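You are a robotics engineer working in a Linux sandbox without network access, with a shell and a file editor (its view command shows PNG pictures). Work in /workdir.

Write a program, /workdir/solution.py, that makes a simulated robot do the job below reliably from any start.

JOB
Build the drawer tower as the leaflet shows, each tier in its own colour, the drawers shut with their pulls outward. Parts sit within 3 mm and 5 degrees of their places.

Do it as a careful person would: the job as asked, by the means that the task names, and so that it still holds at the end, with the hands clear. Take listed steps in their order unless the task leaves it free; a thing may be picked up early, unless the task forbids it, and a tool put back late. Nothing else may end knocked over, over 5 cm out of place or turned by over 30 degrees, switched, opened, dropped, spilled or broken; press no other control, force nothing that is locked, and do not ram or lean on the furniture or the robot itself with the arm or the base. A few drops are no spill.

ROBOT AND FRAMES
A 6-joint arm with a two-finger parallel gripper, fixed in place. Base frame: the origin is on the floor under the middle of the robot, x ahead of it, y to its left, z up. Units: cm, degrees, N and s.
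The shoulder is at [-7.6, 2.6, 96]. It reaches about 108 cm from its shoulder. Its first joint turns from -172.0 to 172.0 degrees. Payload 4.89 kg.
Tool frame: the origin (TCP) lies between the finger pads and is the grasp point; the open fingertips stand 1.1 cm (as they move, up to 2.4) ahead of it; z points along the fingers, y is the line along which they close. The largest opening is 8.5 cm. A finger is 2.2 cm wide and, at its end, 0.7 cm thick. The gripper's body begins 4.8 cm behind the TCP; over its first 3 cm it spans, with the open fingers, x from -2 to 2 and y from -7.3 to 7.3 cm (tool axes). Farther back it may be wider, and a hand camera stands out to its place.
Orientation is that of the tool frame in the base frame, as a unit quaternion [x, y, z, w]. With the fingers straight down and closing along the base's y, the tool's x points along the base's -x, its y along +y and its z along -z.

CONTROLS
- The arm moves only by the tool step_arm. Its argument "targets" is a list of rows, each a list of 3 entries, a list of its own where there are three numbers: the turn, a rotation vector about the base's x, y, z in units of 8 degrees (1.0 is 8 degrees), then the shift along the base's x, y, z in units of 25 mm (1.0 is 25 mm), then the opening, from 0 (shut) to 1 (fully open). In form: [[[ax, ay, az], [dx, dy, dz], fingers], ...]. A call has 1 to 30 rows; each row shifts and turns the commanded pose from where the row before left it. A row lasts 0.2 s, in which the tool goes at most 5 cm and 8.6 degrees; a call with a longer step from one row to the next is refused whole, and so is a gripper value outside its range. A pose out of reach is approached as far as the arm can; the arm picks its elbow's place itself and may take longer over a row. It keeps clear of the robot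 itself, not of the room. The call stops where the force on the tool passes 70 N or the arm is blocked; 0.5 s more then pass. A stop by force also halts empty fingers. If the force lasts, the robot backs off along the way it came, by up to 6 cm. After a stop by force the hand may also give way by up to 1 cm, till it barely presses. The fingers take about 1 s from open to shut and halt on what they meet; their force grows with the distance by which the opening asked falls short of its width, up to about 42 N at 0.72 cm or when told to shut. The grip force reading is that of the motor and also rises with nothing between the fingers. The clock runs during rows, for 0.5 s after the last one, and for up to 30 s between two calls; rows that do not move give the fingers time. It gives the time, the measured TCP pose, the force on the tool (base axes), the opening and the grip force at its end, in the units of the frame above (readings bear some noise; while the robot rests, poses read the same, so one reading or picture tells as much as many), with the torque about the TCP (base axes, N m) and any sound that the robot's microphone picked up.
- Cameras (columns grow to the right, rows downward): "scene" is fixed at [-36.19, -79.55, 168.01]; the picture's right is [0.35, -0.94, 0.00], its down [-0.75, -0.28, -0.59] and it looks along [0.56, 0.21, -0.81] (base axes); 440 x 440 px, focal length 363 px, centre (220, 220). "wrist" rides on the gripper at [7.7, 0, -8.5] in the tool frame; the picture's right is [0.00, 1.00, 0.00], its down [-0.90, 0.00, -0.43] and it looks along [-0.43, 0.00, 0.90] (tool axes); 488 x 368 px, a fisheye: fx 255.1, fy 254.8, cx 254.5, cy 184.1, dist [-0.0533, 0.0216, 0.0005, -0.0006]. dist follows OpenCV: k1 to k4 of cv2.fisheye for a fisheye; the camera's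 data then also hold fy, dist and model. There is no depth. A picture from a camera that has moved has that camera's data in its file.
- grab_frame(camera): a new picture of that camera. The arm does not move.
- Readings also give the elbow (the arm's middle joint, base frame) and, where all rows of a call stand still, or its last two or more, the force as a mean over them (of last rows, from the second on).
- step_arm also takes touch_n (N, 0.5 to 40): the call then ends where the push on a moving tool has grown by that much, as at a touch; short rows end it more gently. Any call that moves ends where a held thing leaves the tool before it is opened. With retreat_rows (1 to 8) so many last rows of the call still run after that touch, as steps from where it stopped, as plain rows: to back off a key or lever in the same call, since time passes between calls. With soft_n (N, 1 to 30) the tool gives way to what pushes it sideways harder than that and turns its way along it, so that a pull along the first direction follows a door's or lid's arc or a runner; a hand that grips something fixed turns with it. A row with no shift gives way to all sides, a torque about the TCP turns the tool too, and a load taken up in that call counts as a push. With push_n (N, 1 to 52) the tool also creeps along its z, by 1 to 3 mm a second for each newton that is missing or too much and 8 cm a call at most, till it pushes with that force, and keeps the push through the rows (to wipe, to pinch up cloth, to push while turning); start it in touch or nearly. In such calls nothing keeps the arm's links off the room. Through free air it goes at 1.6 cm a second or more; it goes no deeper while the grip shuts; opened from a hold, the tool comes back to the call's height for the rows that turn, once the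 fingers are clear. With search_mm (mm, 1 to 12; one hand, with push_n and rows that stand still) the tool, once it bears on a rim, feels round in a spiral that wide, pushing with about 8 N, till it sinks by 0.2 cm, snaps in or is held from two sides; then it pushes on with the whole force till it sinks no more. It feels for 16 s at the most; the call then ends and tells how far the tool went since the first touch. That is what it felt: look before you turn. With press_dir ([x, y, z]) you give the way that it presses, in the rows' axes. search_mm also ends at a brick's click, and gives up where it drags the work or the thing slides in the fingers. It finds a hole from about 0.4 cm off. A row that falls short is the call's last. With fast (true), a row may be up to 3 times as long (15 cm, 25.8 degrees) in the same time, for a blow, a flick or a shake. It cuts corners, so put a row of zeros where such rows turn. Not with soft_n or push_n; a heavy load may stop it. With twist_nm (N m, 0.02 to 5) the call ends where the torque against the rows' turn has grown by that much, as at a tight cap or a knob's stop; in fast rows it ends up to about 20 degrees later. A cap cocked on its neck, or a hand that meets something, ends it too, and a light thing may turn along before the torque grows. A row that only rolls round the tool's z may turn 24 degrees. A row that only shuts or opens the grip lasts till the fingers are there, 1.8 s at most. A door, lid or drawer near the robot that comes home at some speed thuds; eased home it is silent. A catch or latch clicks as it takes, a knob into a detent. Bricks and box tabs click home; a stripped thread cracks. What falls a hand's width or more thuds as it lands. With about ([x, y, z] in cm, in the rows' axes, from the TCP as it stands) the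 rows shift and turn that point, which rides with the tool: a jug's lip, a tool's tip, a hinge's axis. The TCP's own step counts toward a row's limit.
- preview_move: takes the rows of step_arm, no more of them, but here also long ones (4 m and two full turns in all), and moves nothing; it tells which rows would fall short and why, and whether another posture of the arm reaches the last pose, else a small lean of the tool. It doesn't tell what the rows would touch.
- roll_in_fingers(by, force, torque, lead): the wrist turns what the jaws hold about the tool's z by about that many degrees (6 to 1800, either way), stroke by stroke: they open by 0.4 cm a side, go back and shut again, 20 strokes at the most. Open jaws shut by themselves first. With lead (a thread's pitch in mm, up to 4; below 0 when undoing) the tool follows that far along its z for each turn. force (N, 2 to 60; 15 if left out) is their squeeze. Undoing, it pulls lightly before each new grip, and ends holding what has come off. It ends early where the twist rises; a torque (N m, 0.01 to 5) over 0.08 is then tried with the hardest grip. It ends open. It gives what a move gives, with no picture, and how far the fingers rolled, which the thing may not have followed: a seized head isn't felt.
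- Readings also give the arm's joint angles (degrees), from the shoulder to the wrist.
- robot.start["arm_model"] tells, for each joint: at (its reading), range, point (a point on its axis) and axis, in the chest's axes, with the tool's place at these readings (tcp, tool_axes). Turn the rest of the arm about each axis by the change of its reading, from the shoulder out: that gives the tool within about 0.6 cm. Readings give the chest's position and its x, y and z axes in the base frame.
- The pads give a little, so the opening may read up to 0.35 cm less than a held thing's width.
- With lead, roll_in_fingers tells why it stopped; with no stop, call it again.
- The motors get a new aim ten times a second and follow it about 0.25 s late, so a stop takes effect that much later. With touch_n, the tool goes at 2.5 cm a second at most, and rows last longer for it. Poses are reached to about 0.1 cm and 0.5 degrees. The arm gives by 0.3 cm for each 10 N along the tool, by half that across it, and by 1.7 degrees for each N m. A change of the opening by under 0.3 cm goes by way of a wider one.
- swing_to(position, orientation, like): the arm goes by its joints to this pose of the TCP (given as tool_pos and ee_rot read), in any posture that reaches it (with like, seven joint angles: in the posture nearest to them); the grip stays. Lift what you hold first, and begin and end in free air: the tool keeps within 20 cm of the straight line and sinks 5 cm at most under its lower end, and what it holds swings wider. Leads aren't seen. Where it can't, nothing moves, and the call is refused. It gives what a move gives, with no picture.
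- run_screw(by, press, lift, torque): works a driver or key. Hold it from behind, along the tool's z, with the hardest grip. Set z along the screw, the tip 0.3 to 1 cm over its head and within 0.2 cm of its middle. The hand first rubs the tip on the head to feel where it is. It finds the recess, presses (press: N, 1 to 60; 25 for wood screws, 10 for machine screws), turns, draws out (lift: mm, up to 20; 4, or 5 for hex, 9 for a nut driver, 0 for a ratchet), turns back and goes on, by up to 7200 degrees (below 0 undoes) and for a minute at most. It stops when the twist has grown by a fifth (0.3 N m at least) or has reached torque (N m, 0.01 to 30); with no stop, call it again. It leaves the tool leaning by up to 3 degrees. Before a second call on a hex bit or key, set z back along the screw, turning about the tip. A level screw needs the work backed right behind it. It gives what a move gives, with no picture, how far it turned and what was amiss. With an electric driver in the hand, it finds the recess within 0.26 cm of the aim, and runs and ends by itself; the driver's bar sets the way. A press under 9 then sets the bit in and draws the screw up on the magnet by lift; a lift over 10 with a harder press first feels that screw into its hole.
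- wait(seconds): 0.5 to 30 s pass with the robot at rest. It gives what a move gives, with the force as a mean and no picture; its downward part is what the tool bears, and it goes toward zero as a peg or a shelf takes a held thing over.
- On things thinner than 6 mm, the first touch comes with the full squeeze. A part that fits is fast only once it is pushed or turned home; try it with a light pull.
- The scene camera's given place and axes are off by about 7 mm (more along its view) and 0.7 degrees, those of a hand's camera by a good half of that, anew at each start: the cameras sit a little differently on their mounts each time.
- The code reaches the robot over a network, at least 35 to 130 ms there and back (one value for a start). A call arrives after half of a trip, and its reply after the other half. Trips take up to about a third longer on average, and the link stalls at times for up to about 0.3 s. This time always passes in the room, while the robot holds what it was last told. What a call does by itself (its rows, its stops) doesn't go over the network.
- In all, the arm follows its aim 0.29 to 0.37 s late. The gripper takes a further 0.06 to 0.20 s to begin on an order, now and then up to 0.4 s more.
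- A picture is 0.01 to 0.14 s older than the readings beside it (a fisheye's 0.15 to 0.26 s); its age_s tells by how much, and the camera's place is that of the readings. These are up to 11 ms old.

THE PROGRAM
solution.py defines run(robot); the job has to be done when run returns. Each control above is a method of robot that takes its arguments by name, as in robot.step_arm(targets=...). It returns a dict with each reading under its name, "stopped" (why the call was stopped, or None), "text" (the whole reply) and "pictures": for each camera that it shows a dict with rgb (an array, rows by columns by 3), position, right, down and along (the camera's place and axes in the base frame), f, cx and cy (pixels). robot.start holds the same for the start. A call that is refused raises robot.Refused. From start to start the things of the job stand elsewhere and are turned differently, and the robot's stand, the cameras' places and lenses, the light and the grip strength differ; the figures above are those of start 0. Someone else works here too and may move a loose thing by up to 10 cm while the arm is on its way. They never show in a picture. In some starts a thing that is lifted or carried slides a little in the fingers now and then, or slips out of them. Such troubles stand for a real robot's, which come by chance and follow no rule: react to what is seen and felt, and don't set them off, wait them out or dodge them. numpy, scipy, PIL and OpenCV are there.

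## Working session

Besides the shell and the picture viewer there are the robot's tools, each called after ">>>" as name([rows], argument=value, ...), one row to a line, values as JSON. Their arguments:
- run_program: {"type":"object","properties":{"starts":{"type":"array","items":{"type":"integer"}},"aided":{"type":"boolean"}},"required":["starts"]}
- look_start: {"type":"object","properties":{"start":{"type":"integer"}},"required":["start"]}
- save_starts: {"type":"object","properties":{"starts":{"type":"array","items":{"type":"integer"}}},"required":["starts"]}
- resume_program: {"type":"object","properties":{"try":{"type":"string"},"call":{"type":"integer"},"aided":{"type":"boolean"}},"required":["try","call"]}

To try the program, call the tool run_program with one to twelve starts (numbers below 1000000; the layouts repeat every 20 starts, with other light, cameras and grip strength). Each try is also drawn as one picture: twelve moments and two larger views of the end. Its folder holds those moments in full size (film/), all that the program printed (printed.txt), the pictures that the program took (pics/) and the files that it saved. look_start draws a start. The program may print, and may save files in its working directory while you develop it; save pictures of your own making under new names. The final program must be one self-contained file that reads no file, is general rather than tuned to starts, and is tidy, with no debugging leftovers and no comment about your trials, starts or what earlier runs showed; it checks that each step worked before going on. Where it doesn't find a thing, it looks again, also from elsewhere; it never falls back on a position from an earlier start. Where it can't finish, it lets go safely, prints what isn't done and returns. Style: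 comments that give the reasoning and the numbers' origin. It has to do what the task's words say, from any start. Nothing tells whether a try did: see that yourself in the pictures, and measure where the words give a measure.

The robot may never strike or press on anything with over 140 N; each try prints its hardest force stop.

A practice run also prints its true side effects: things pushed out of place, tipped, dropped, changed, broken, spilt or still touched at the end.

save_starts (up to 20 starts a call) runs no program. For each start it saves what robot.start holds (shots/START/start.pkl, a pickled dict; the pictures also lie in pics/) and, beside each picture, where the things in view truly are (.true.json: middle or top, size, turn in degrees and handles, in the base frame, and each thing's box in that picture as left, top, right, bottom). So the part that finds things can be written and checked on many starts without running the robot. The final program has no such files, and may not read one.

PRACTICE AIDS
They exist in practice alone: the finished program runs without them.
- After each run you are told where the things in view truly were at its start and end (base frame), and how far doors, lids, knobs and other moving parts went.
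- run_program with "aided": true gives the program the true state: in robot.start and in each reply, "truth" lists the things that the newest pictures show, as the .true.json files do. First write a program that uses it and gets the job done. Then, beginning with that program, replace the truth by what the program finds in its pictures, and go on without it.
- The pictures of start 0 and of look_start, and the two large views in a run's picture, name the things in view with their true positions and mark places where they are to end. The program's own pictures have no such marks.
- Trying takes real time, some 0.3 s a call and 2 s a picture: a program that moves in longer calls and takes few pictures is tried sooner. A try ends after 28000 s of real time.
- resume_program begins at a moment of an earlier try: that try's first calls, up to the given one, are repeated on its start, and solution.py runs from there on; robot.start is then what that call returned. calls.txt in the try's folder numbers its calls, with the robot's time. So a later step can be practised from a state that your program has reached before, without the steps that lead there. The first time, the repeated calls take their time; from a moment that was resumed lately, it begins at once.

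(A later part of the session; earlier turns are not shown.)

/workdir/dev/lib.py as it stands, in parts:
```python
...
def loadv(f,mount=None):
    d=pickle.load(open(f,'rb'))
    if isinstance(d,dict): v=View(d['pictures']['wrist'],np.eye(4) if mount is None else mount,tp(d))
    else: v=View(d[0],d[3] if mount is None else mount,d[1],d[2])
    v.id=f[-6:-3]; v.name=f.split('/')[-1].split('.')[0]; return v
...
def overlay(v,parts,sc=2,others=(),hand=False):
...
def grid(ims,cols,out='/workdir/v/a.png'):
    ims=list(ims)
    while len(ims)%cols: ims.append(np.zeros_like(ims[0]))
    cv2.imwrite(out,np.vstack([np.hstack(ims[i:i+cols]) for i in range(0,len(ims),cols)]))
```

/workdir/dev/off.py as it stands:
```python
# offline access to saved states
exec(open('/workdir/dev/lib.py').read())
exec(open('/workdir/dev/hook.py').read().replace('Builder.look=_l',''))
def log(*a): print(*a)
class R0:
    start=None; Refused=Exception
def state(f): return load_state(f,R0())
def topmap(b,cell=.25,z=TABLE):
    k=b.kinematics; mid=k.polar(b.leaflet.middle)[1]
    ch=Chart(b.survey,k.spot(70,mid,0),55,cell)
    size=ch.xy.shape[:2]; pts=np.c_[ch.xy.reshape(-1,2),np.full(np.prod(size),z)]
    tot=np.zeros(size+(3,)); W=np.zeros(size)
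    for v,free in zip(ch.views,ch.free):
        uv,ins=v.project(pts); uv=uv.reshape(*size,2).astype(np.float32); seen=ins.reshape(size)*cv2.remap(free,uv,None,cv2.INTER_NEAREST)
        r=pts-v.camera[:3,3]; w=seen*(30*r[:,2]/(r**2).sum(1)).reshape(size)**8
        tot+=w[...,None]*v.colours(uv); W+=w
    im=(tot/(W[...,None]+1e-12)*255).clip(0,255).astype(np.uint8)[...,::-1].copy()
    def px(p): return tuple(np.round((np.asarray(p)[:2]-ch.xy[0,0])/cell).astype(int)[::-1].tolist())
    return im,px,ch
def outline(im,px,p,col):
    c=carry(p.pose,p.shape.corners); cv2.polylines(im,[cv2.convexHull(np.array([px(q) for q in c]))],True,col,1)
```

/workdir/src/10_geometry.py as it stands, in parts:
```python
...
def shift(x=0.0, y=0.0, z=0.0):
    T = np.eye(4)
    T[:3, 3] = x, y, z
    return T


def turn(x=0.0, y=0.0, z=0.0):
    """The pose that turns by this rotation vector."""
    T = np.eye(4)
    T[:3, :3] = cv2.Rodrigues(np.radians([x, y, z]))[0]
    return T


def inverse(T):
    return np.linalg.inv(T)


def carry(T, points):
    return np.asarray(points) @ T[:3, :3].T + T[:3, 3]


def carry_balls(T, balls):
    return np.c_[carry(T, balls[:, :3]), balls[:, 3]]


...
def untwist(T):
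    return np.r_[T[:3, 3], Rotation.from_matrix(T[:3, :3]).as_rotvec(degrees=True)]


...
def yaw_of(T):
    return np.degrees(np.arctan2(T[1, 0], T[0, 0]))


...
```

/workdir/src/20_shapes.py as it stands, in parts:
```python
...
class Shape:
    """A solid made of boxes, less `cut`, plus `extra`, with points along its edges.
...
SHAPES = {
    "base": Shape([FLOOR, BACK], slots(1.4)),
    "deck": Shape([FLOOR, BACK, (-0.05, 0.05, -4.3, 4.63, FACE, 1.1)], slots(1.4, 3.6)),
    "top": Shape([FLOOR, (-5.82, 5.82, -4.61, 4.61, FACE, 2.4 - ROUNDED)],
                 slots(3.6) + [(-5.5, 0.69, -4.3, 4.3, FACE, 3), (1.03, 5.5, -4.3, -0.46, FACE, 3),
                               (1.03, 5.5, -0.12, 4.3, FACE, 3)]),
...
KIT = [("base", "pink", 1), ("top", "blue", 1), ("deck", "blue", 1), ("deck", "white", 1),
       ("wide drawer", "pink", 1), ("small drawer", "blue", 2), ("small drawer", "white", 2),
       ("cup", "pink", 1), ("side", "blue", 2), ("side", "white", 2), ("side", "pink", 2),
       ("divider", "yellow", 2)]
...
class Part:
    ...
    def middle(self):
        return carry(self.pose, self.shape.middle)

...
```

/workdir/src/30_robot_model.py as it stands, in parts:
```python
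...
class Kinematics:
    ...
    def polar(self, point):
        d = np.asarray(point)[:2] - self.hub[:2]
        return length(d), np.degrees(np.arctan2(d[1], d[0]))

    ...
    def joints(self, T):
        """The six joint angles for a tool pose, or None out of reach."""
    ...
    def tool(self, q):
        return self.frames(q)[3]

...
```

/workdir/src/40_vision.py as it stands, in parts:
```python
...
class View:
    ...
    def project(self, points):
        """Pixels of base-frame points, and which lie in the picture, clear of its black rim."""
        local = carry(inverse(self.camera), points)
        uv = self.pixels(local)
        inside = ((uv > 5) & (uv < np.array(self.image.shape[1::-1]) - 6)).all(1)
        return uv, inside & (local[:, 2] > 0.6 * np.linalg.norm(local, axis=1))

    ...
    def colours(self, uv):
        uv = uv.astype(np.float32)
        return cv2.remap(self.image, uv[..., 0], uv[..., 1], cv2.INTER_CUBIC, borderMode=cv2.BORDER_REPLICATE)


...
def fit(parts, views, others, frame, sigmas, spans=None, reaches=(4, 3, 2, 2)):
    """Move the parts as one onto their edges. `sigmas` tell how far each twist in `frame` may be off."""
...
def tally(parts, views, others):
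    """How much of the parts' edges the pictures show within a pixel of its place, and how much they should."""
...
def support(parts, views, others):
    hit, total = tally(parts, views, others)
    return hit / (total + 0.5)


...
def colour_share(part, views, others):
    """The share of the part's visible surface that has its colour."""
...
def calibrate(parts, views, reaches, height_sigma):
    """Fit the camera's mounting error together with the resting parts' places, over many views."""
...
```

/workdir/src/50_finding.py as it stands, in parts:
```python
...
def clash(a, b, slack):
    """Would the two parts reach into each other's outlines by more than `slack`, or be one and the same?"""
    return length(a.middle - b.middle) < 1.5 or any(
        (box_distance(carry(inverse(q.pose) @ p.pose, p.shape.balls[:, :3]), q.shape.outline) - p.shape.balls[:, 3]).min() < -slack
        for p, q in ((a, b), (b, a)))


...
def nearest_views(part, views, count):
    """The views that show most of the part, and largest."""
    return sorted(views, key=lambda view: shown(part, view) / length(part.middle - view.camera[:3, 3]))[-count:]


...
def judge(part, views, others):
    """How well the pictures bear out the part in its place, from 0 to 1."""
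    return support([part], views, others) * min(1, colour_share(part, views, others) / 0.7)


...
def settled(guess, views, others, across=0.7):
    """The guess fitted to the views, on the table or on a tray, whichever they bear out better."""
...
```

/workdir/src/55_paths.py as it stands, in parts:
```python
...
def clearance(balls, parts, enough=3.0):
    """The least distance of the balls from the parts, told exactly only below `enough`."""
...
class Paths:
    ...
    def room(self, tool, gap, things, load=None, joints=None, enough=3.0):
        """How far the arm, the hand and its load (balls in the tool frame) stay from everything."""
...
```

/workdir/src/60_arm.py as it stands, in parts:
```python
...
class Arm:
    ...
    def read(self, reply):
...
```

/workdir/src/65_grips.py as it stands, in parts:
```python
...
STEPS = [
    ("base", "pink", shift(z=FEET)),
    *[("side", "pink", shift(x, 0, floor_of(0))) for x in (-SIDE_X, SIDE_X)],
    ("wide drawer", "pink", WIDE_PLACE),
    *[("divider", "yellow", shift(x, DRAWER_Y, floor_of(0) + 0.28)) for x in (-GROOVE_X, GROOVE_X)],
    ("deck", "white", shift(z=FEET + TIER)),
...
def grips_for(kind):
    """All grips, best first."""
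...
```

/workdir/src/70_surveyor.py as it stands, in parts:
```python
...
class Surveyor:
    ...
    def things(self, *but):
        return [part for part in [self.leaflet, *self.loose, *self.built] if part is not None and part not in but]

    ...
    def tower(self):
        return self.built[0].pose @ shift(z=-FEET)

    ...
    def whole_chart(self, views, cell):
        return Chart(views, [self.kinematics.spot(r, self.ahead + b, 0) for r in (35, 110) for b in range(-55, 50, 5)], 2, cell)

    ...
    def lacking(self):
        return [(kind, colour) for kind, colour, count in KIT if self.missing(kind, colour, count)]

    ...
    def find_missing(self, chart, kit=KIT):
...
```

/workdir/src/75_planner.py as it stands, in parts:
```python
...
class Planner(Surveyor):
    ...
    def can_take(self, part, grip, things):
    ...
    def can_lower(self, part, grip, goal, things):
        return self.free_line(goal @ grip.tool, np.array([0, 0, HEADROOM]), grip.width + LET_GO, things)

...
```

View /workdir/v/a.png

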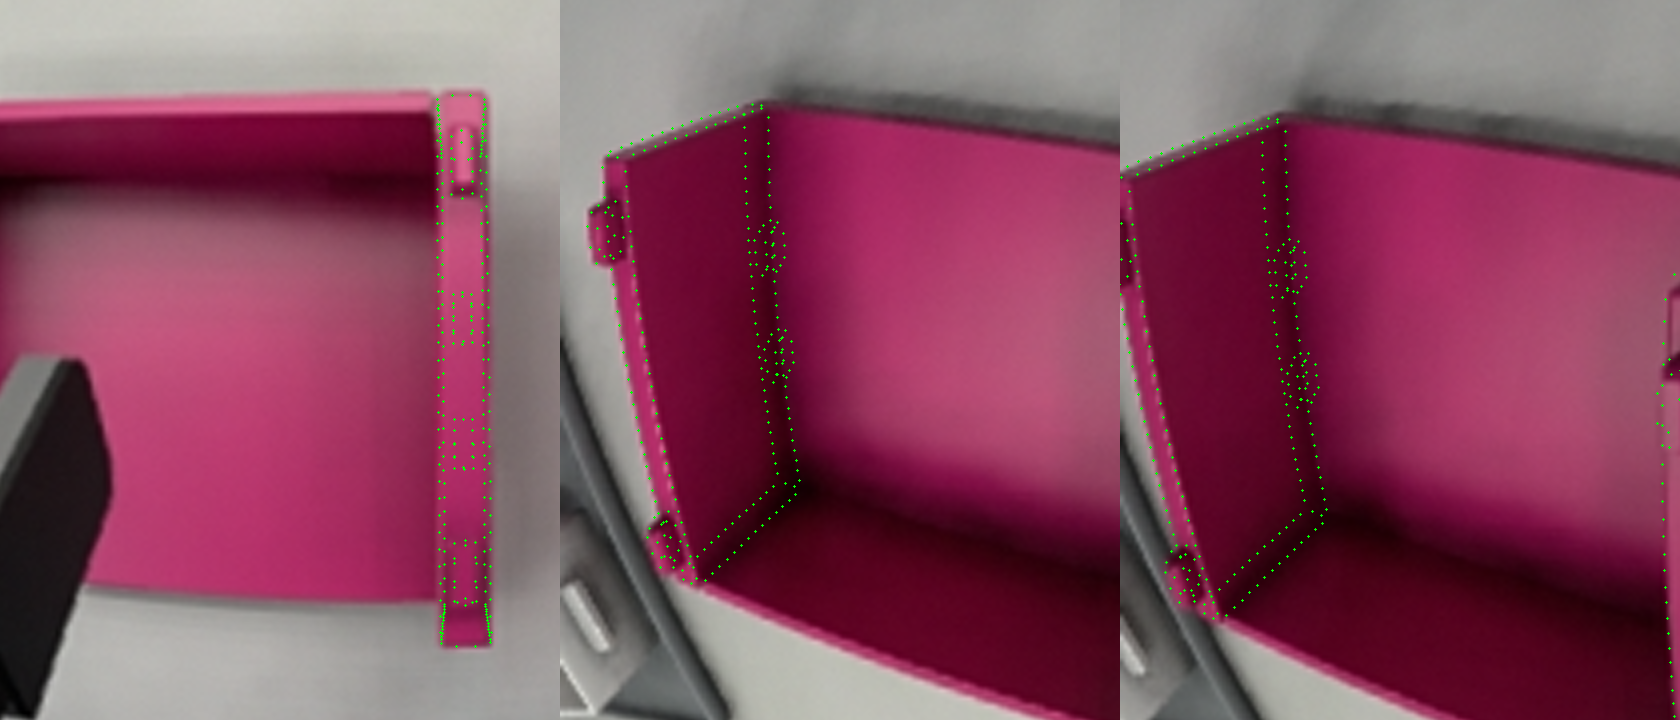

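```bash
cd /workdir; cat > /tmp/w.py <<'E'
exec(open('/workdir/dev/off.py').read())
b=state('runs/047_start1115/s06.st')
print(b.kinematics.polar(b.tower[:3,3]), b.ahead, b.leaflet.pose[:3,3], yaw_of(b.leaflet.pose))
kind,colour,place=STEPS[6]; goal=b.tower@place
part=[p for p in b.loose if (p.kind,p.colour)==(kind,colour)][0]; things=b.things(part)
for g in grips_for('deck')[:24]:
    print(round(g.cost,1), g.tool[:3,3].round(1), g.tool[:3,0].round(1), 'take',b.can_take(part,g,things), 'lower',b.can_lower(part,g,goal,things), [round(b.paths.room(shift(z=h)@goal@g.tool,1.37,things),2) for h in (0,3,7)], b.kinematics.joints(goal@g.tool))
E
python /tmp/w.py; grep -n "^place" runs/047_start1115/log.txt | head -20
```

```text
(78.21578165855671, np.float64(-57.33182929204441)) -51.27566468905527 [ 65.6 -77.2  75. ] -129.0
0.0 [-0.   4.8  4.4] [-1.  0. -0.] take False lower True [np.float64(2.18), 3.0, 3.0] [-66.56  54.29  53.03 107.31  90.    79.69]
0.0 [0.  4.8 4.4] [ 1. -0. -0.] take False lower True [np.float64(2.18), 3.0, 3.0] [ -66.56   54.29   53.03  107.31   90.   -100.31]
1.0 [0.4 4.8 4.5] [-1.   0.   0.2] take False lower True [np.float64(2.24), 3.0, 3.0] [-69.72  54.55  52.22 104.41  80.28  76.32]
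1.0 [-0.4  4.8  4.5] [-1.   0.  -0.2] take False lower True [np.float64(2.24), 3.0, 3.0] [-63.36  54.59  53.11 108.95  99.92  82.78]
1.0 [-0.4  4.8  4.5] [ 1.  -0.   0.2] take False lower True [np.float64(2.24), 3.0, 3.0] [-63.36  54.59  53.11 108.95  99.92 -97.22]
1.0 [0.4 4.8 4.5] [ 1.  -0.  -0.2] take False lower True [np.float64(2.24), 3.0, 3.0] [ -69.72   54.55   52.22  104.41   80.28 -103.68]
1.5 [-3.   4.8  4.4] [-1.  0. -0.] take False lower True [np.float64(2.18), 3.0, 3.0] [-64.49  54.29  53.02 107.31  90.    81.76]
1.5 [-3.   4.8  4.4] [ 1. -0. -0.] take False lower True [np.float64(2.18), 3.0, 3.0] [-64.49  54.29  53.02 107.31  90.   -98.24]
1.5 [3.  4.8 4.4] [-1.  0. -0.] take False lower True [np.float64(2.18), 3.0, 3.0] [-68.61  54.46  52.69 107.15  90.    77.63]
1.5 [3.  4.8 4.4] [ 1. -0. -0.] take False lower True [np.float64(2.18), 3.0, 3.0] [ -68.61   54.46   52.69  107.15   90.   -102.37]
2.0 [0.8 4.8 4.6] [-0.9  0.   0.3] take False lower True [np.float64(2.28), 3.0, 3.0] [-72.74  55.57  50.86 100.53  70.86  72.51]
2.0 [-0.8  4.8  4.6] [-0.9  0.  -0.3] take False lower True [np.float64(2.28), 3.0, 3.0] [-60.24  55.61  52.75 109.81 109.95  85.75]
2.0 [-0.8  4.8  4.6] [ 0.9 -0.   0.3] take False lower True [np.float64(2.28), 3.0, 3.0] [-60.24  55.61  52.75 109.81 109.95 -94.25]
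2.0 [0.8 4.8 4.6] [ 0.9 -0.  -0.3] take False lower True [np.float64(2.28), 3.0, 3.0] [ -72.74   55.57   50.86  100.53   70.86 -107.49]
2.5 [-2.6  4.8  4.5] [-1.   0.   0.2] take False lower True [np.float64(2.24), 3.0, 3.0] [-67.68  54.3   52.79 105.09  80.2   78.4 ]
2.5 [-3.4  4.8  4.5] [-1.   0.  -0.2] take False lower True [np.float64(2.24), 3.0, 3.0] [-61.28  54.82  52.55 108.26  99.96  84.89]
2.5 [-3.4  4.8  4.5] [ 1.  -0.   0.2] take False lower True [np.float64(2.24), 3.0, 3.0] [-61.28  54.82  52.55 108.26  99.96 -95.11]
2.5 [-2.6  4.8  4.5] [ 1.  -0.  -0.2] take False lower True [np.float64(2.24), 3.0, 3.0] [ -67.68   54.3    52.79  105.09   80.2  -101.6 ]
2.5 [3.4 4.8 4.5] [-1.   0.   0.2] take False lower True [np.float64(2.24), 3.0, 3.0] [-71.75  54.98  51.3  103.58  80.37  74.27]
2.5 [2.6 4.8 4.5] [-1.   0.  -0.2] take False lower True [np.float64(2.24), 3.0, 3.0] [-65.43  54.52  53.33 109.47  99.87  80.67]
2.5 [2.6 4.8 4.5] [ 1.  -0.   0.2] take False lower True [np.float64(2.24), 3.0, 3.0] [-65.43  54.52  53.33 109.47  99.87 -99.33]
2.5 [3.4 4.8 4.5] [ 1.  -0.  -0.2] take False lower True [np.float64(2.24), 3.0, 3.0] [ -71.75   54.98   51.3   103.58   80.37 -105.73]
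3.0 [1.2 4.8 4.6] [-0.9  0.   0.5] take False lower True [np.float64(2.31), 3.0, 3.0] [-75.51  57.34  48.86  95.42  61.84  68.02]
3.0 [-1.2  4.8  4.6] [-0.9  0.  -0.5] take False lower True [np.float64(2.31), 3.0, 3.0] [-57.32  57.31  51.96 109.89 119.99  88.76]
13:place 218 -0.7 78.0 -57 0 3.5
14:place 191 -0.1 75.0 -57 0 2.9
15:place 173 0.3 78.0 -60 0 3.2
16:place 155 0.5 72.0 -58 0 3.2
17:place 134 1.2 75.0 -60 0 2.5
18:place 125 1.8 78.0 -57 30 3.5
19:place 116 2.1 78.0 -57 -30 2.8
20:place 107 2.5 75.0 -57 30 2.8
21:place 101 2.6 75.0 -58 -30 3.9
22:place 94 2.6 69.0 -58 0 1.8
23:place 78 2.8 78.0 -60 30 3.2
24:place 72 3.0 75.0 -60 30 4.6
25:place 68 3.0 72.0 -58 30 3.1
26:place 61 3.1 72.0 -56 0 0.7
27:place 58 3.3 78.0 -60 -30 2.7
28:place 53 3.4 78.0 -55 15 1.1
29:place 48 4.4 72.0 -57 -30 1.8
30:place 43 4.7 69.0 -56 15 0.7
31:place 39 4.7 75.0 -61 -30 2.5
32:place 33 4.9 72.0 -60 -30 2.0
```

```bash
cd /workdir; sed -n '/STEP 13/,$p' runs/047_start1118/log.txt | grep -v "^place\|edgewise\|lifted\|held\|taken" | cut -c1-150 | head -60; echo ------; sed -n '/STEP 13/,$p' runs/047_start1113/log.txt | grep -v "^place\|edgewise" | cut -c1-150 | head -70
```

```text
STEP 13 ('small drawer', 'white') 667.7 call 403
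plan white small drawer 1.5 [ -74.26   69.78   31.2    95.48   81.64 -123.51] [-72.42  22.76 113.27 145.85  88.09 -10.91]
  refit 78 white small drawer 0.07 0.8 [ 0.83 -0.11  0.51 -0.   -0.    0.11]
TROUBLE the white small drawer does not stand as it was last seen call 406 674.6
  track 79 white deck 0.87 [ 0.03 -0.04 -0.08]
  refit 81 blue small drawer 0.91 17.8 [-0.46 -0.01 -0.51  0.    0.   -0.54]
  refit 82 white small drawer 0.7 6.2 [ 0.02  0.03 -0.   -0.    0.    0.03]
  refit 81 white small drawer 0.11 5.0 [ 0.63  0.33  0.51 -0.    0.    2.52]
around [ 45.66 -78.05  77.  ] 3 lacking [('small drawer', 'white')]
  refit 89 blue small drawer 0.9 20.7 [ 0.5   0.04  0.51 -0.    0.    0.45]
  refit 89 blue small drawer 0.9 18.7 [ 0.03 -0.01 -0.01 -0.    0.   -0.29]
  refit 89 white small drawer 0.79 6.8 [ 0.08 -0.35 -0.5  -0.    0.   -0.47]
  refit 88 pink cup 0.91 0.0 [ 0.05  0.   -0.01  0.    0.    0.12]
search: lacking [('small drawer', 'white')]
  refit 92 white small drawer 0.86 10.7 [-0.03  0.35  0.53  0.    0.    1.06]
  gripped 5.79 30.8 [ 0.01 -0.16  2.58] [-0.06  0.13 -0.01 -0.   -0.    0.01]
  refit 96 white small drawer 0.87 12.8 [ 0.05  0.05  0.   -0.   -0.    0.05]
STEP 13 ('small drawer', 'white') 770.8 call 457
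plan white small drawer 1.5 [ -74.24   69.66   31.4    95.5    81.68 -123.94] [-72.45  22.72 113.33 145.88  88.1  -10.85]
  refit 97 white small drawer 0.82 15.8 [-0.   -0.05 -0.02  0.   -0.   -0.04]
  gripped 5.79 30.4 [0.03 0.02 0.15] [-0.02  0.06  0.1   0.03  0.11 -0.03]
  track 100 white deck 0.77 [ 0.04 -0.    0.19]
  slid [-0.04 -9.21  0.24  0.41  0.25  0.31] [ 0.7  0.4 -1. ] False
  slid [-0.14 -8.32  0.22  0.41  0.25  0.31] [ 0.4 -0.7 -2. ] False
  slid [-0.17 -3.18  0.25  0.36  0.11  0.2 ] [-0.9 -1.2 -1.5] False
  pushed  -0.12 [-0.6  1.2  0.7]
  track 102 white deck 0.87 [-0.06  0.05 -0.37]
  check 102 white small drawer 0.81 [ 0.02  0.02  0.   -0.01 -0.   -0.03] 
STEP 14 ('small drawer', 'white') 834.4 call 497
TROUBLE no white small drawer was found call 497 834.4
  track 103 white deck 0.84 [-0.    0.02 -0.07]
  refit 107 blue small drawer 0.96 21.8 [-0.2  -0.32 -0.49  0.   -0.   -0.04]
around [ 31.55 -47.43  77.  ] 3 lacking [('small drawer', 'white')]
  refit 113 blue small drawer 0.94 25.5 [-0.    0.02 -0.   -0.    0.    0.28]
  refit 113 blue small drawer 0.92 25.7 [0.21 0.35 0.5  0.   0.   0.11]
  refit 112 pink cup 0.91 0.0 [-0.02  0.02 -0.    0.   -0.    0.8 ]
search: lacking [('small drawer', 'white')]
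TROUBLE no white small drawer was found call 523 878.1
  track 116 white deck 0.82 [ 0.   -0.01 -0.08]
around [ 64.5  -45.61  77.  ] 3 lacking [('small drawer', 'white')]
  refit 126 blue small drawer 0.92 29.2 [ 0.01 -0.   -0.   -0.   -0.   -0.19]
  refit 126 blue small drawer 0.91 29.2 [-0.   -0.02 -0.   -0.    0.    0.18]
  refit 125 pink cup 0.93 0.0 [ 0.02  0.    0.   -0.    0.   -0.91]
search: lacking [('small drawer', 'white')]
TROUBLE no white small drawer was found call 549 926.4
  track 129 white deck 0.86 [0.   0.   0.07]
around [ 68.08 -40.18  77.  ] 3 lacking [('small drawer', 'white')]
  refit 139 blue small drawer 0.9 32.4 [-0.04 -0.02  0.01 -0.    0.   -0.06]
  refit 139 blue small drawer 0.9 34.1 [-0.03 -0.01  0.   -0.    0.   -0.25]
  refit 138 pink cup 0.9 0.0 [-0.01 -0.03  0.    0.    0.    0.27]
search: lacking [('small drawer', 'white')]
TROUBLE no white small drawer was found call 575 975.8
  track 142 white deck 0.84 [-0.01  0.   -0.04]
around [ 72.61 -32.38  77.  ] 3 lacking [('small drawer', 'white')]
  refit 152 blue small drawer 0.95 37.4 [ 0.03 -0.   -0.01 -0.    0.    0.23]
  refit 152 blue small drawer 0.91 37.4 [ 0.01  0.02  0.   -0.    0.    0.03]
  refit 151 pink cup 0.9 0.0 [-0.02  0.01  0.    0.    0.    0.81]
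search: lacking [('small drawer', 'white')]
TROUBLE no white small drawer was found call 601 1026.5
  track 155 white deck 0.84 [-0.    0.01  0.03]
------
STEP 13 ('small drawer', 'white') 746.9 call 474
plan white small drawer 1.5 [ -89.75   25.13  118.76  140.71   80.51 -108.64] [-65.24  32.46  97.02 139.32  88.25  -9.98]
  refit 94 white small drawer 0.86 13.8 [ 0.19  0.    0.01 -0.   -0.   -0.93]
  gripped 5.8 34.7 [-0.23 -0.05  0.14] [-0.03  0.07 -0.   -0.06 -0.02 -0.13]
  taken 95 white small drawer [ 0.    0.07 -0.05  0.23  0.13  0.39]
  lifted 5.8 [ 0.23  0.05 -0.18] 762.9
  held 96 white small drawer 0.84 0.72 0.77  [-0.01  0.01  0.01  0.02 -0.25  0.27]
  track 97 white deck 0.7 [-0.09 -0.01 -0.17]
  held 98 white small drawer 0.84 0.86 0.91  [-0.    0.01  0.03 -0.19  0.11 -0.13]
  slid [ 0.06 -9.23  0.29  0.19  0.1  -0.09] [-0.1 -0.1 -0.5] False
  slid [-0.02 -8.27  0.26  0.19  0.1  -0.09] [ 0.3  1.3 -0.9] False
  slid [-0.12 -3.39  0.3   0.19  0.1  -0.09] [ 0.2  0.6 -1. ] False
  pushed  -0.08 [0.5 0.5 0.1]
  track 99 white deck 0.79 [-0.01  0.09 -0.05]
  check 99 white small drawer 0.76 [ 0.02 -0.02 -0.01  0.05 -0.01  0.14] 
STEP 14 ('small drawer', 'white') 809.5 call 513
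  refit 100 white small drawer 0.92 15.1 [ 0.04  0.06  0.06 -0.    0.    0.27]
  gripped 5.81 34.8 [-0.04  0.19  0.31] [-0.02  0.12 -0.01 -0.15  0.06 -0.19]
  taken 101 white small drawer [-0.05 -0.04 -0.02 -0.06  0.15 -0.73]
  lifted 5.81 [-0.02  0.23 -0.61] 832.5
  held 102 white small drawer 0.8 0.81 0.86  [-0.03 -0.02 -0.02  0.13  0.14 -0.04]
  held 103 white small drawer 0.8 0.72 0.77  [ 0.   -0.02 -0.02 -0.08  0.13  0.  ]
  refit 104 white small drawer 0.92 18.5 [ 0.01  0.05  0.01 -0.   -0.    0.01]
STEP 14 ('small drawer', 'white') 855.1 call 541
plan white small drawer 1.5 [ -89.45   25.12  118.82  140.98   80.45 -107.35] [-70.61  32.59  96.72 138.96  87.38 -15.06]
  refit 105 white small drawer 0.79 25.4 [-0.01 -0.   -0.01 -0.    0.   -0.17]
  gripped 5.79 35.1 [0.24 0.18 0.07] [-0.1  -0.01  0.03 -0.06  0.09 -0.16]
  taken 106 white small drawer [ 0.    0.06 -0.03  0.19  0.11  0.33]
  lifted 5.79 [-0.1  -0.02 -0.06] 869.5
  held 107 white small drawer 0.81 0.71 0.76  [-0.01 -0.    0.01  0.06 -0.21  0.19]
  LOST [ 25.75 -50.12  89.97] 0.0 stopped in row 8: the held thing left the tool; the commanded pose is now the measured one
TROUBLE a part slipped out of the fingers call 554 872.5
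  track 108 white deck 0.83 [-0.03 -0.03  0.11]
  refit 112 blue small drawer 0.87 15.1 [-0.06 -0.25 -0.5   0.    0.    0.03]
  refit 112 blue small drawer 0.9 16.9 [-0.02 -0.03 -0.01  0.    0.    0.18]
  refit 112 pink cup 0.9 0.0 [ 0.19 -0.4  -0.5  -0.    0.   -0.5 ]
around [ 25.75 -50.12  77.  ] 3 lacking [('small drawer', 'white')]
  refit 116 blue small drawer 0.91 18.1 [ 0.07 -0.05 -0.   -0.    0.   -0.27]
  refit 117 blue small drawer 0.9 22.7 [ 0.05  0.06 -0.   -0.    0.   -0.45]
  refit 117 pink cup 0.93 0.0 [-0.18  0.4   0.5  -0.    0.    2.6 ]
search: lacking [('small drawer', 'white')]
TROUBLE no white small drawer was found call 582 922.6
  track 121 white deck 0.82 [ 0.03 -0.01 -0.04]
around [ 75.34 -25.31  77.  ] 3 lacking [('small drawer', 'white')]
  refit 128 blue small drawer 0.88 20.1 [-0.12  0.03  0.    0.    0.   -0.06]
  refit 131 blue small drawer 0.89 24.9 [ 0.01  0.03 -0.    0.   -0.    0.26]
  refit 131 pink cup 0.88 0.0 [ 0.01  0.03 -0.   -0.    0.   -0.97]
search: lacking [('small drawer', 'white')]
TROUBLE no white small drawer was found call 608 973.7
  track 134 white deck 0.8 [-0.02  0.02  0.06]
around [ 68.7  -39.32  77.  ] 3 lacking [('small drawer', 'white')]
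  refit 144 blue small drawer 0.86 26.1 [-0.01 -0.01  0.   -0.    0.    0.03]
  refit 144 pink cup 0.84 0.0 [ 0.01 -0.01 -0.   -0.    0.   -0.49]
search: lacking [('small drawer', 'white')]
TROUBLE no white small drawer was found call 634 1023.2
  track 147 white deck 0.85 [ 0.02 -0.01 -0.04]
around [ 71.87 -33.58  77.  ] 3 lacking [('small drawer', 'white')]
  refit 155 blue small drawer 0.87 24.3 [ 0.23 -0.   -0.   -0.    0.    0.23]
  refit 156 blue small drawer 0.89 31.5 [-0.02 -0.04 -0.   -0.    0.   -0.04]
  refit 156 pink cup 0.89 0.0 [-0.02 -0.03  0.   -0.   -0.    1.31]
search: lacking [('small drawer', 'white')]
TROUBLE no white small drawer was found call 660 1073.5
  track 160 white deck 0.8 [-0.01 -0.   -0.03]
around [ 75.45 -25.35  77.  ] 3 lacking [('small drawer', 'white')]
  refit 167 blue small drawer 0.89 26.4 [-0.19  0.03  0.   -0.    0.   -0.42]
  refit 170 blue small drawer 0.9 33.1 [ 0.02  0.04  0.    0.   -0.    0.2 ]
  refit 170 pink cup 0.89 0.0 [ 0.    0.02 -0.    0.    0.   -0.88]
search: lacking [('small drawer', 'white')]
TROUBLE no white small drawer was found call 686 1124.9
  track 173 white deck 0.81 [-0.01 -0.03 -0.02]
```

```bash
cd /workdir; cat > /tmp/w.py <<'E'
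exec(open('/workdir/dev/off.py').read())
b=state('runs/047_start1115/s06.st')
for p in b.loose: print(p,p.middle,round(yaw_of(p.pose)))
im,px,ch=topmap(b,.15,77)
for p in b.loose: outline(im,px,p,(0,255,0))
cv2.imwrite('v/a.png',im)
E
python /tmp/w.py; head -12 runs/047_start1115/log.txt
```

```text
blue top [ 47.63 -40.14  76.68] -45
blue deck [ 68.99 -43.25  78.14] -45
white deck [ 88.39 -75.12  77.64] 141
blue small drawer [ 33.49 -49.15  77.08] 166
blue small drawer [ 23.44 -73.56  77.59] 131
white small drawer [ 26.55 -61.65  77.08] -144
white small drawer [ 33.82 -84.11  77.59] 66
pink cup [  7.48 -74.24  78.59] 41
blue side [ 14.67 -82.55  78.59] 131
blue side [ 17.02 -85.26  78.59] 131
white side [ 19.34 -88.01  78.59] 131
white side [ 21.68 -90.79  78.59] 131
swing [ 45.3 -90.5  80.9  -9.6  90.   40.3] [ 45.2 -90.5  80.9  -9.6  90.1  40.5] None 3.7
swing [ 10.  -90.5  80.9  -9.6  90.    0. ] [ 10.2 -90.6  81.   -9.5  89.9   0.5] None 6.3
swing [ 10.   -60.25  80.45  20.2   90.     0.  ] [ 10.1 -60.3  80.4  20.2  89.9   0.3] None 9.0
swing [ 10. -30.  80.  50.  90.   0.] [ 10.  -29.9  79.9  49.8  90.    0.2] None 10.5
swing [10.  0. 95. 95. 90.  0.] [10.   0.  95.1 95.  89.9  0.2] None 12.4
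mount [ 0.79 -0.12  0.37  0.04 -0.    0.19] 0.040000000000000036 [-0.05 -0.02  0.  ]
  refit 10 pink base 0.89 21.8 [-0.    0.    0.02  0.    0.    0.  ]
  refit 11 blue top 0.87 30.2 [-0.   -0.    0.    0.    0.    0.01]
  refit 13 blue deck 0.88 32.3 [ 0.01 -0.   -0.01 -0.   -0.    0.06]
  refit 10 pink wide drawer 0.86 5.9 [ 0.01  0.   -0.   -0.   -0.   -0.14]
search: lacking []
STEP 0 ('base', 'pink') 74.5 call 33
```

View /workdir/v/a.png

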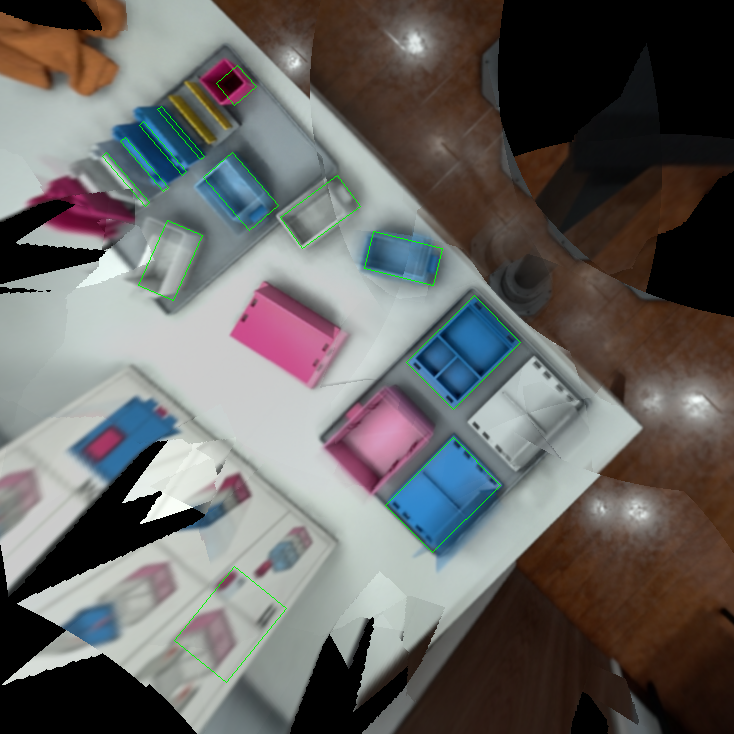

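```bash
cd /workdir; cat > /tmp/w.py <<'E'
exec(open('/workdir/dev/off.py').read())
run='047_start1115'
b=state('runs/%s/s00.st'%run); b.arm.mount[:]=np.eye(4)
vs=[loadv('runs/%s/v%03d.pk'%(run,i),b.arm.mount) for i in range(1,14)]
views,close=vs[:8],vs[8:]; b.loose=[]
_c=confirm
def confirm(kind,colour,count,poses,views,others):
    if (kind,colour)==('deck','white'):
        gs=[p for p in (Part(kind,colour,q) for q in poses) if not any(clash(p,o,.6) for o in others)][:8]
        for g in gs:
            near=nearest_views(g,views,4); p=settled(g,near,others); print('   ',g.middle,round(yaw_of(g.pose)),'->',p.middle,round(judge(p,near,others),2),np.round(tally([p],near,others),1), round(colour_share(p,near,others),2))
    return _c(kind,colour,count,poses,views,others)
for _ in range(2):
    if set(b.lacking()) & {e[:2] for e in KIT[:5]}:
        b.find_missing(b.whole_chart(views,.5),KIT[:5]); calibrate(b.loose,views,(6,5,4,3,2),2)
    print([(str(p),p.middle.round(1).tolist(),round(judge(p,nearest_views(p,views,4),b.things(p)),2),np.round(tally([p],nearest_views(p,views,4),b.things(p))[1],1)) for p in b.loose])
grid([overlay(v,b.loose,1,[b.leaflet]) for v in views],4)
E
python /tmp/w.py | sed 's/np.float64//g'
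```

```text
    [ 56.67 -31.47  77.89] -45 -> [ 56.48 -31.63  78.15] 0.71 [ 74.8 104.3] 1.0
    [ 82.17 -84.47  77.88] 125 -> [ 82.17 -84.47  77.64] 0.0 [0 0] 0.0
    [ 80.67 -85.97  77.89] 120 -> [ 80.67 -85.97  77.64] 0.0 [0 0] 0.0
    [ 55.17 -32.97  77.89] 135 -> [ 54.8  -33.29  77.64] 0.45 [44.5 98.2] 0.95
    [ 63.67 -25.47  77.88] 130 -> [ 63.24 -24.86  77.62] 0.36 [31.8 88. ] 1.0
    [ 88.67 -75.47  77.89] 140 -> [ 87.85 -75.65  78.13] 0.76 [4.2 4.9] 0.97
    [  65.17 -104.97   77.89] -40 -> [  64.75 -104.34   78.13] 0.3 [2.5 7.9] 0.99
    [ 60.67 -22.97  77.89] 140 -> [ 60.42 -22.2   78.13] 0.3 [23.5 77. ] 0.99
[('pink base', [45.0, -67.6, 77.7], (0.92), (78.5)), ('blue top', [47.6, -40.4, 76.5], (0.86), (120.3)), ('blue deck', [69.0, -43.5, 78.2], (0.87), (118.2)), ('white deck', [88.2, -75.3, 77.8], (0.51), (2.6)), ('pink wide drawer', [59.6, -52.8, 77.5], (0.86), (127.1))]
[('pink base', [45.0, -67.6, 77.7], (0.92), (78.5)), ('blue top', [47.6, -40.4, 76.5], (0.86), (120.3)), ('blue deck', [69.0, -43.5, 78.2], (0.87), (118.2)), ('white deck', [88.2, -75.3, 77.8], (0.51), (2.6)), ('pink wide drawer', [59.6, -52.8, 77.5], (0.86), (127.1))]
```

View /workdir/v/a.png

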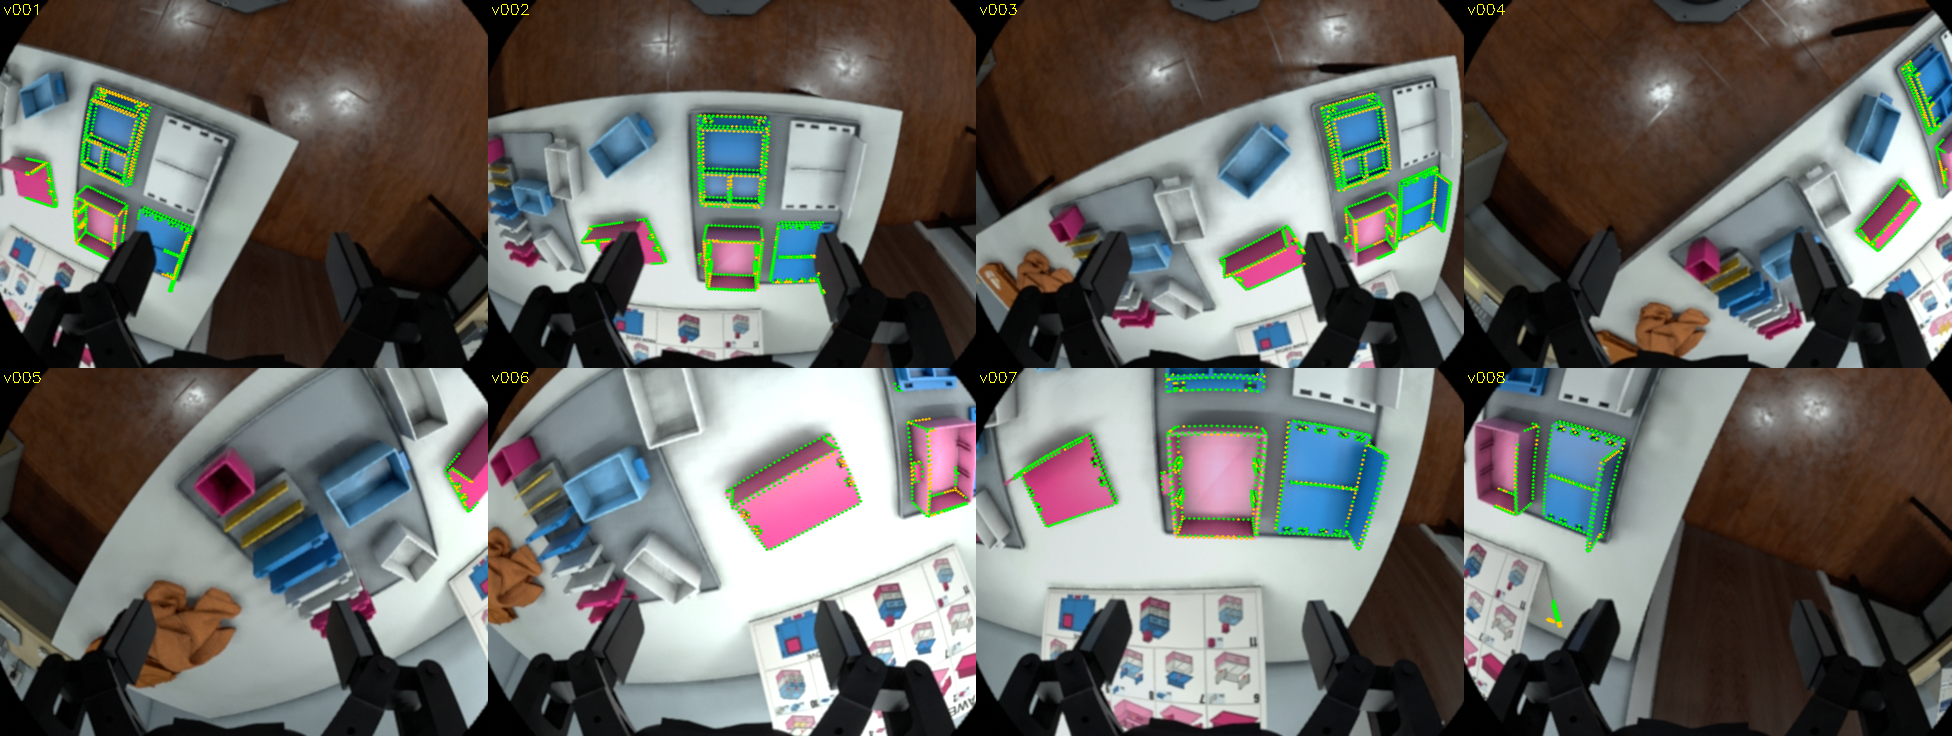

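```bash
cd /workdir; cat > /tmp/w.py <<'E'
exec(open('/workdir/dev/off.py').read())
run='047_start1118'
b=state('runs/%s/t130.st'%run)
true=Part('small drawer','white',shift(54.9,-79.4,75)@turn(z=-42)@shift(0,.66,0))
print(b.kinematics.polar(true.middle), b.leaflet.pose[:3,3], yaw_of(b.leaflet.pose), clash(true,b.leaflet,.6), clash(true,b.leaflet,.3), clearance(carry_balls(true.pose,true.shape.balls),[b.leaflet],10))
vs=[loadv('runs/%s/v%03d.pk'%(run,i),b.arm.mount) for i in (78,81,82,83,88,89,90,91)]
print([round(judge(true,[v],b.things()),2) for v in vs])
grid([overlay(v,[true],1,b.things()) for v in vs],4)
E
python /tmp/w.py | sed 's/np.float64//g'
```

```text
(93.24479663766768, (-58.37760339553067)) [ 48.01 -86.    75.  ] -141.0 True True -2.896003030467573
[(0.59), (0.8), (0.55), (0.81), (0.0), (0.81), (0.79), (0.0)]
```

View /workdir/v/a.png

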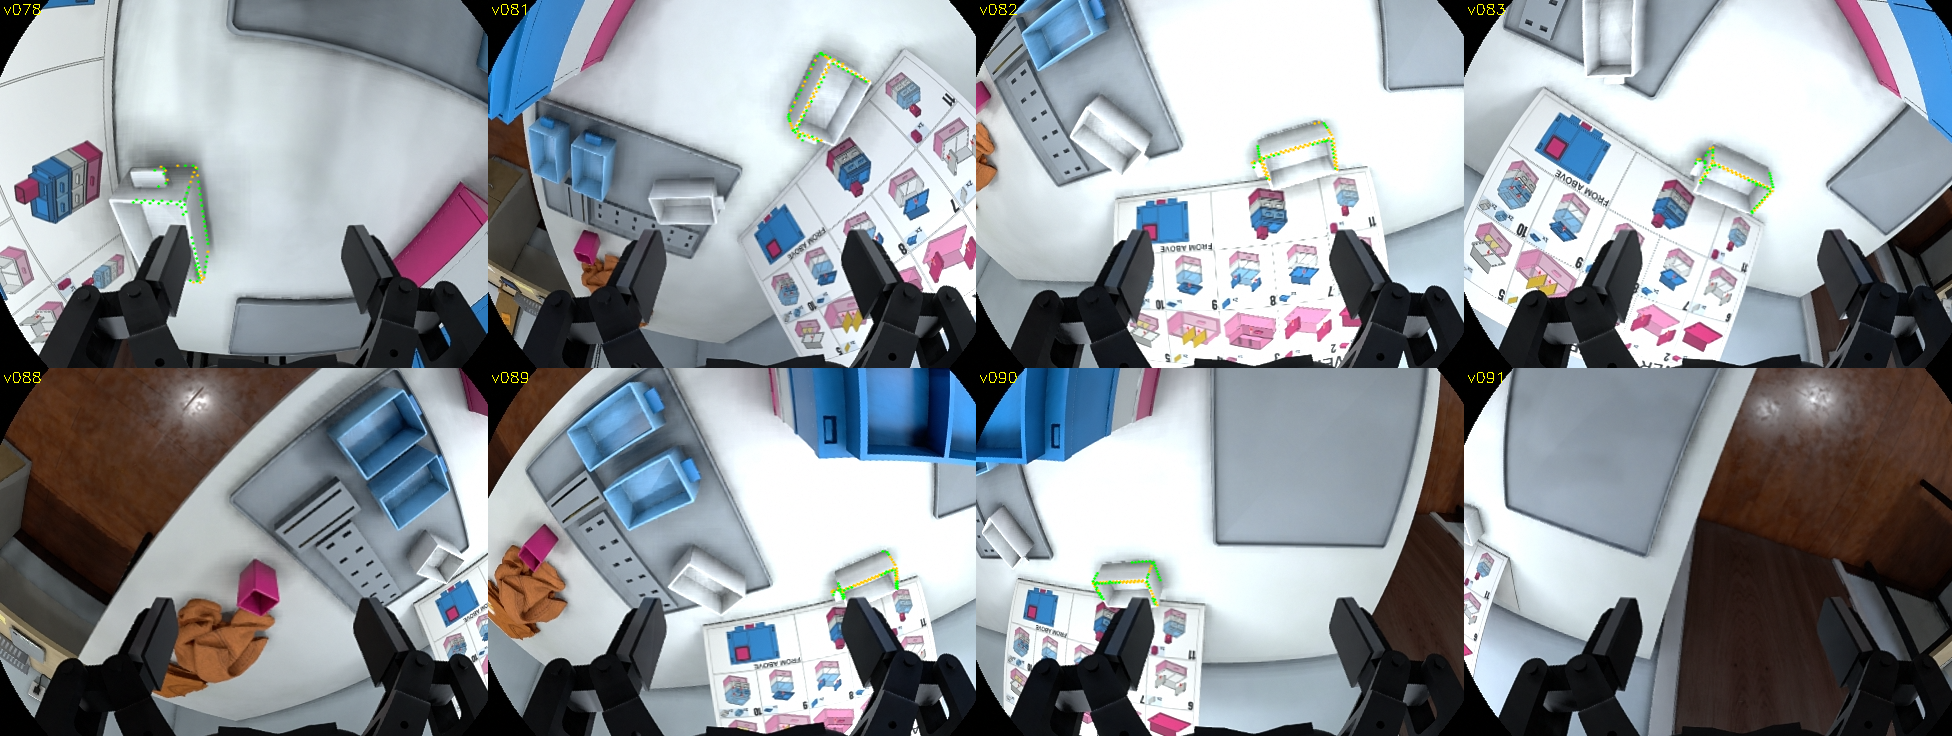

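```bash
cd /workdir; cat > /tmp/w.py <<'E'
exec(open('/workdir/dev/off.py').read())
SHAPES['sheet']=Shape([(-21,21,0,.3,0,29.7)])
def flat(v,pose):
    a,h=np.meshgrid(np.arange(-25,25,.1),np.arange(33,-4,-.1))
    uv,ok=v.project(carry(pose,np.c_[a.ravel(),0*a.ravel(),h.ravel()]))
    im=(v.colours(uv.reshape(*a.shape,2))*ok.reshape(a.shape)[...,None]*255).clip(0,255).astype(np.uint8)[...,::-1].copy()
    cv2.rectangle(im,(40,33),(460,330),(0,255,0),1); return im
ims=[]
for run in ('047_start1118','047_start1115','047_start1120'):
    b=state('runs/%s/s00.st'%run)
    p=Part('sheet','white',b.leaflet.pose.copy())
    ims.append(flat(b.survey[6],p.pose))
    fr=shift(*p.pose[:3,3])@turn(z=yaw_of(p.pose))
    fit([p],b.survey,b.loose,fr,(3,3,1e-3,1e-3,1e-3,4),(3,3,0,0,0,4))
    print(run,untwist(inverse(fr)@p.pose@turn(x=30)),support([p],b.survey,b.loose))
    ims+= [flat(b.survey[i],p.pose) for i in (5,6)]
grid(ims,3)
E
python /tmp/w.py | sed 's/np.float64//g'
```

```text
047_start1118 [-1.07  3.62  0.    0.   -0.   -1.97] 0.9636691215499192
047_start1115 [ 0.15 -2.09  0.    0.   -0.   -1.03] 0.9349685966682915
047_start1120 [-0.14 -0.63  0.    0.   -0.    0.3 ] 0.9234133921220843
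```

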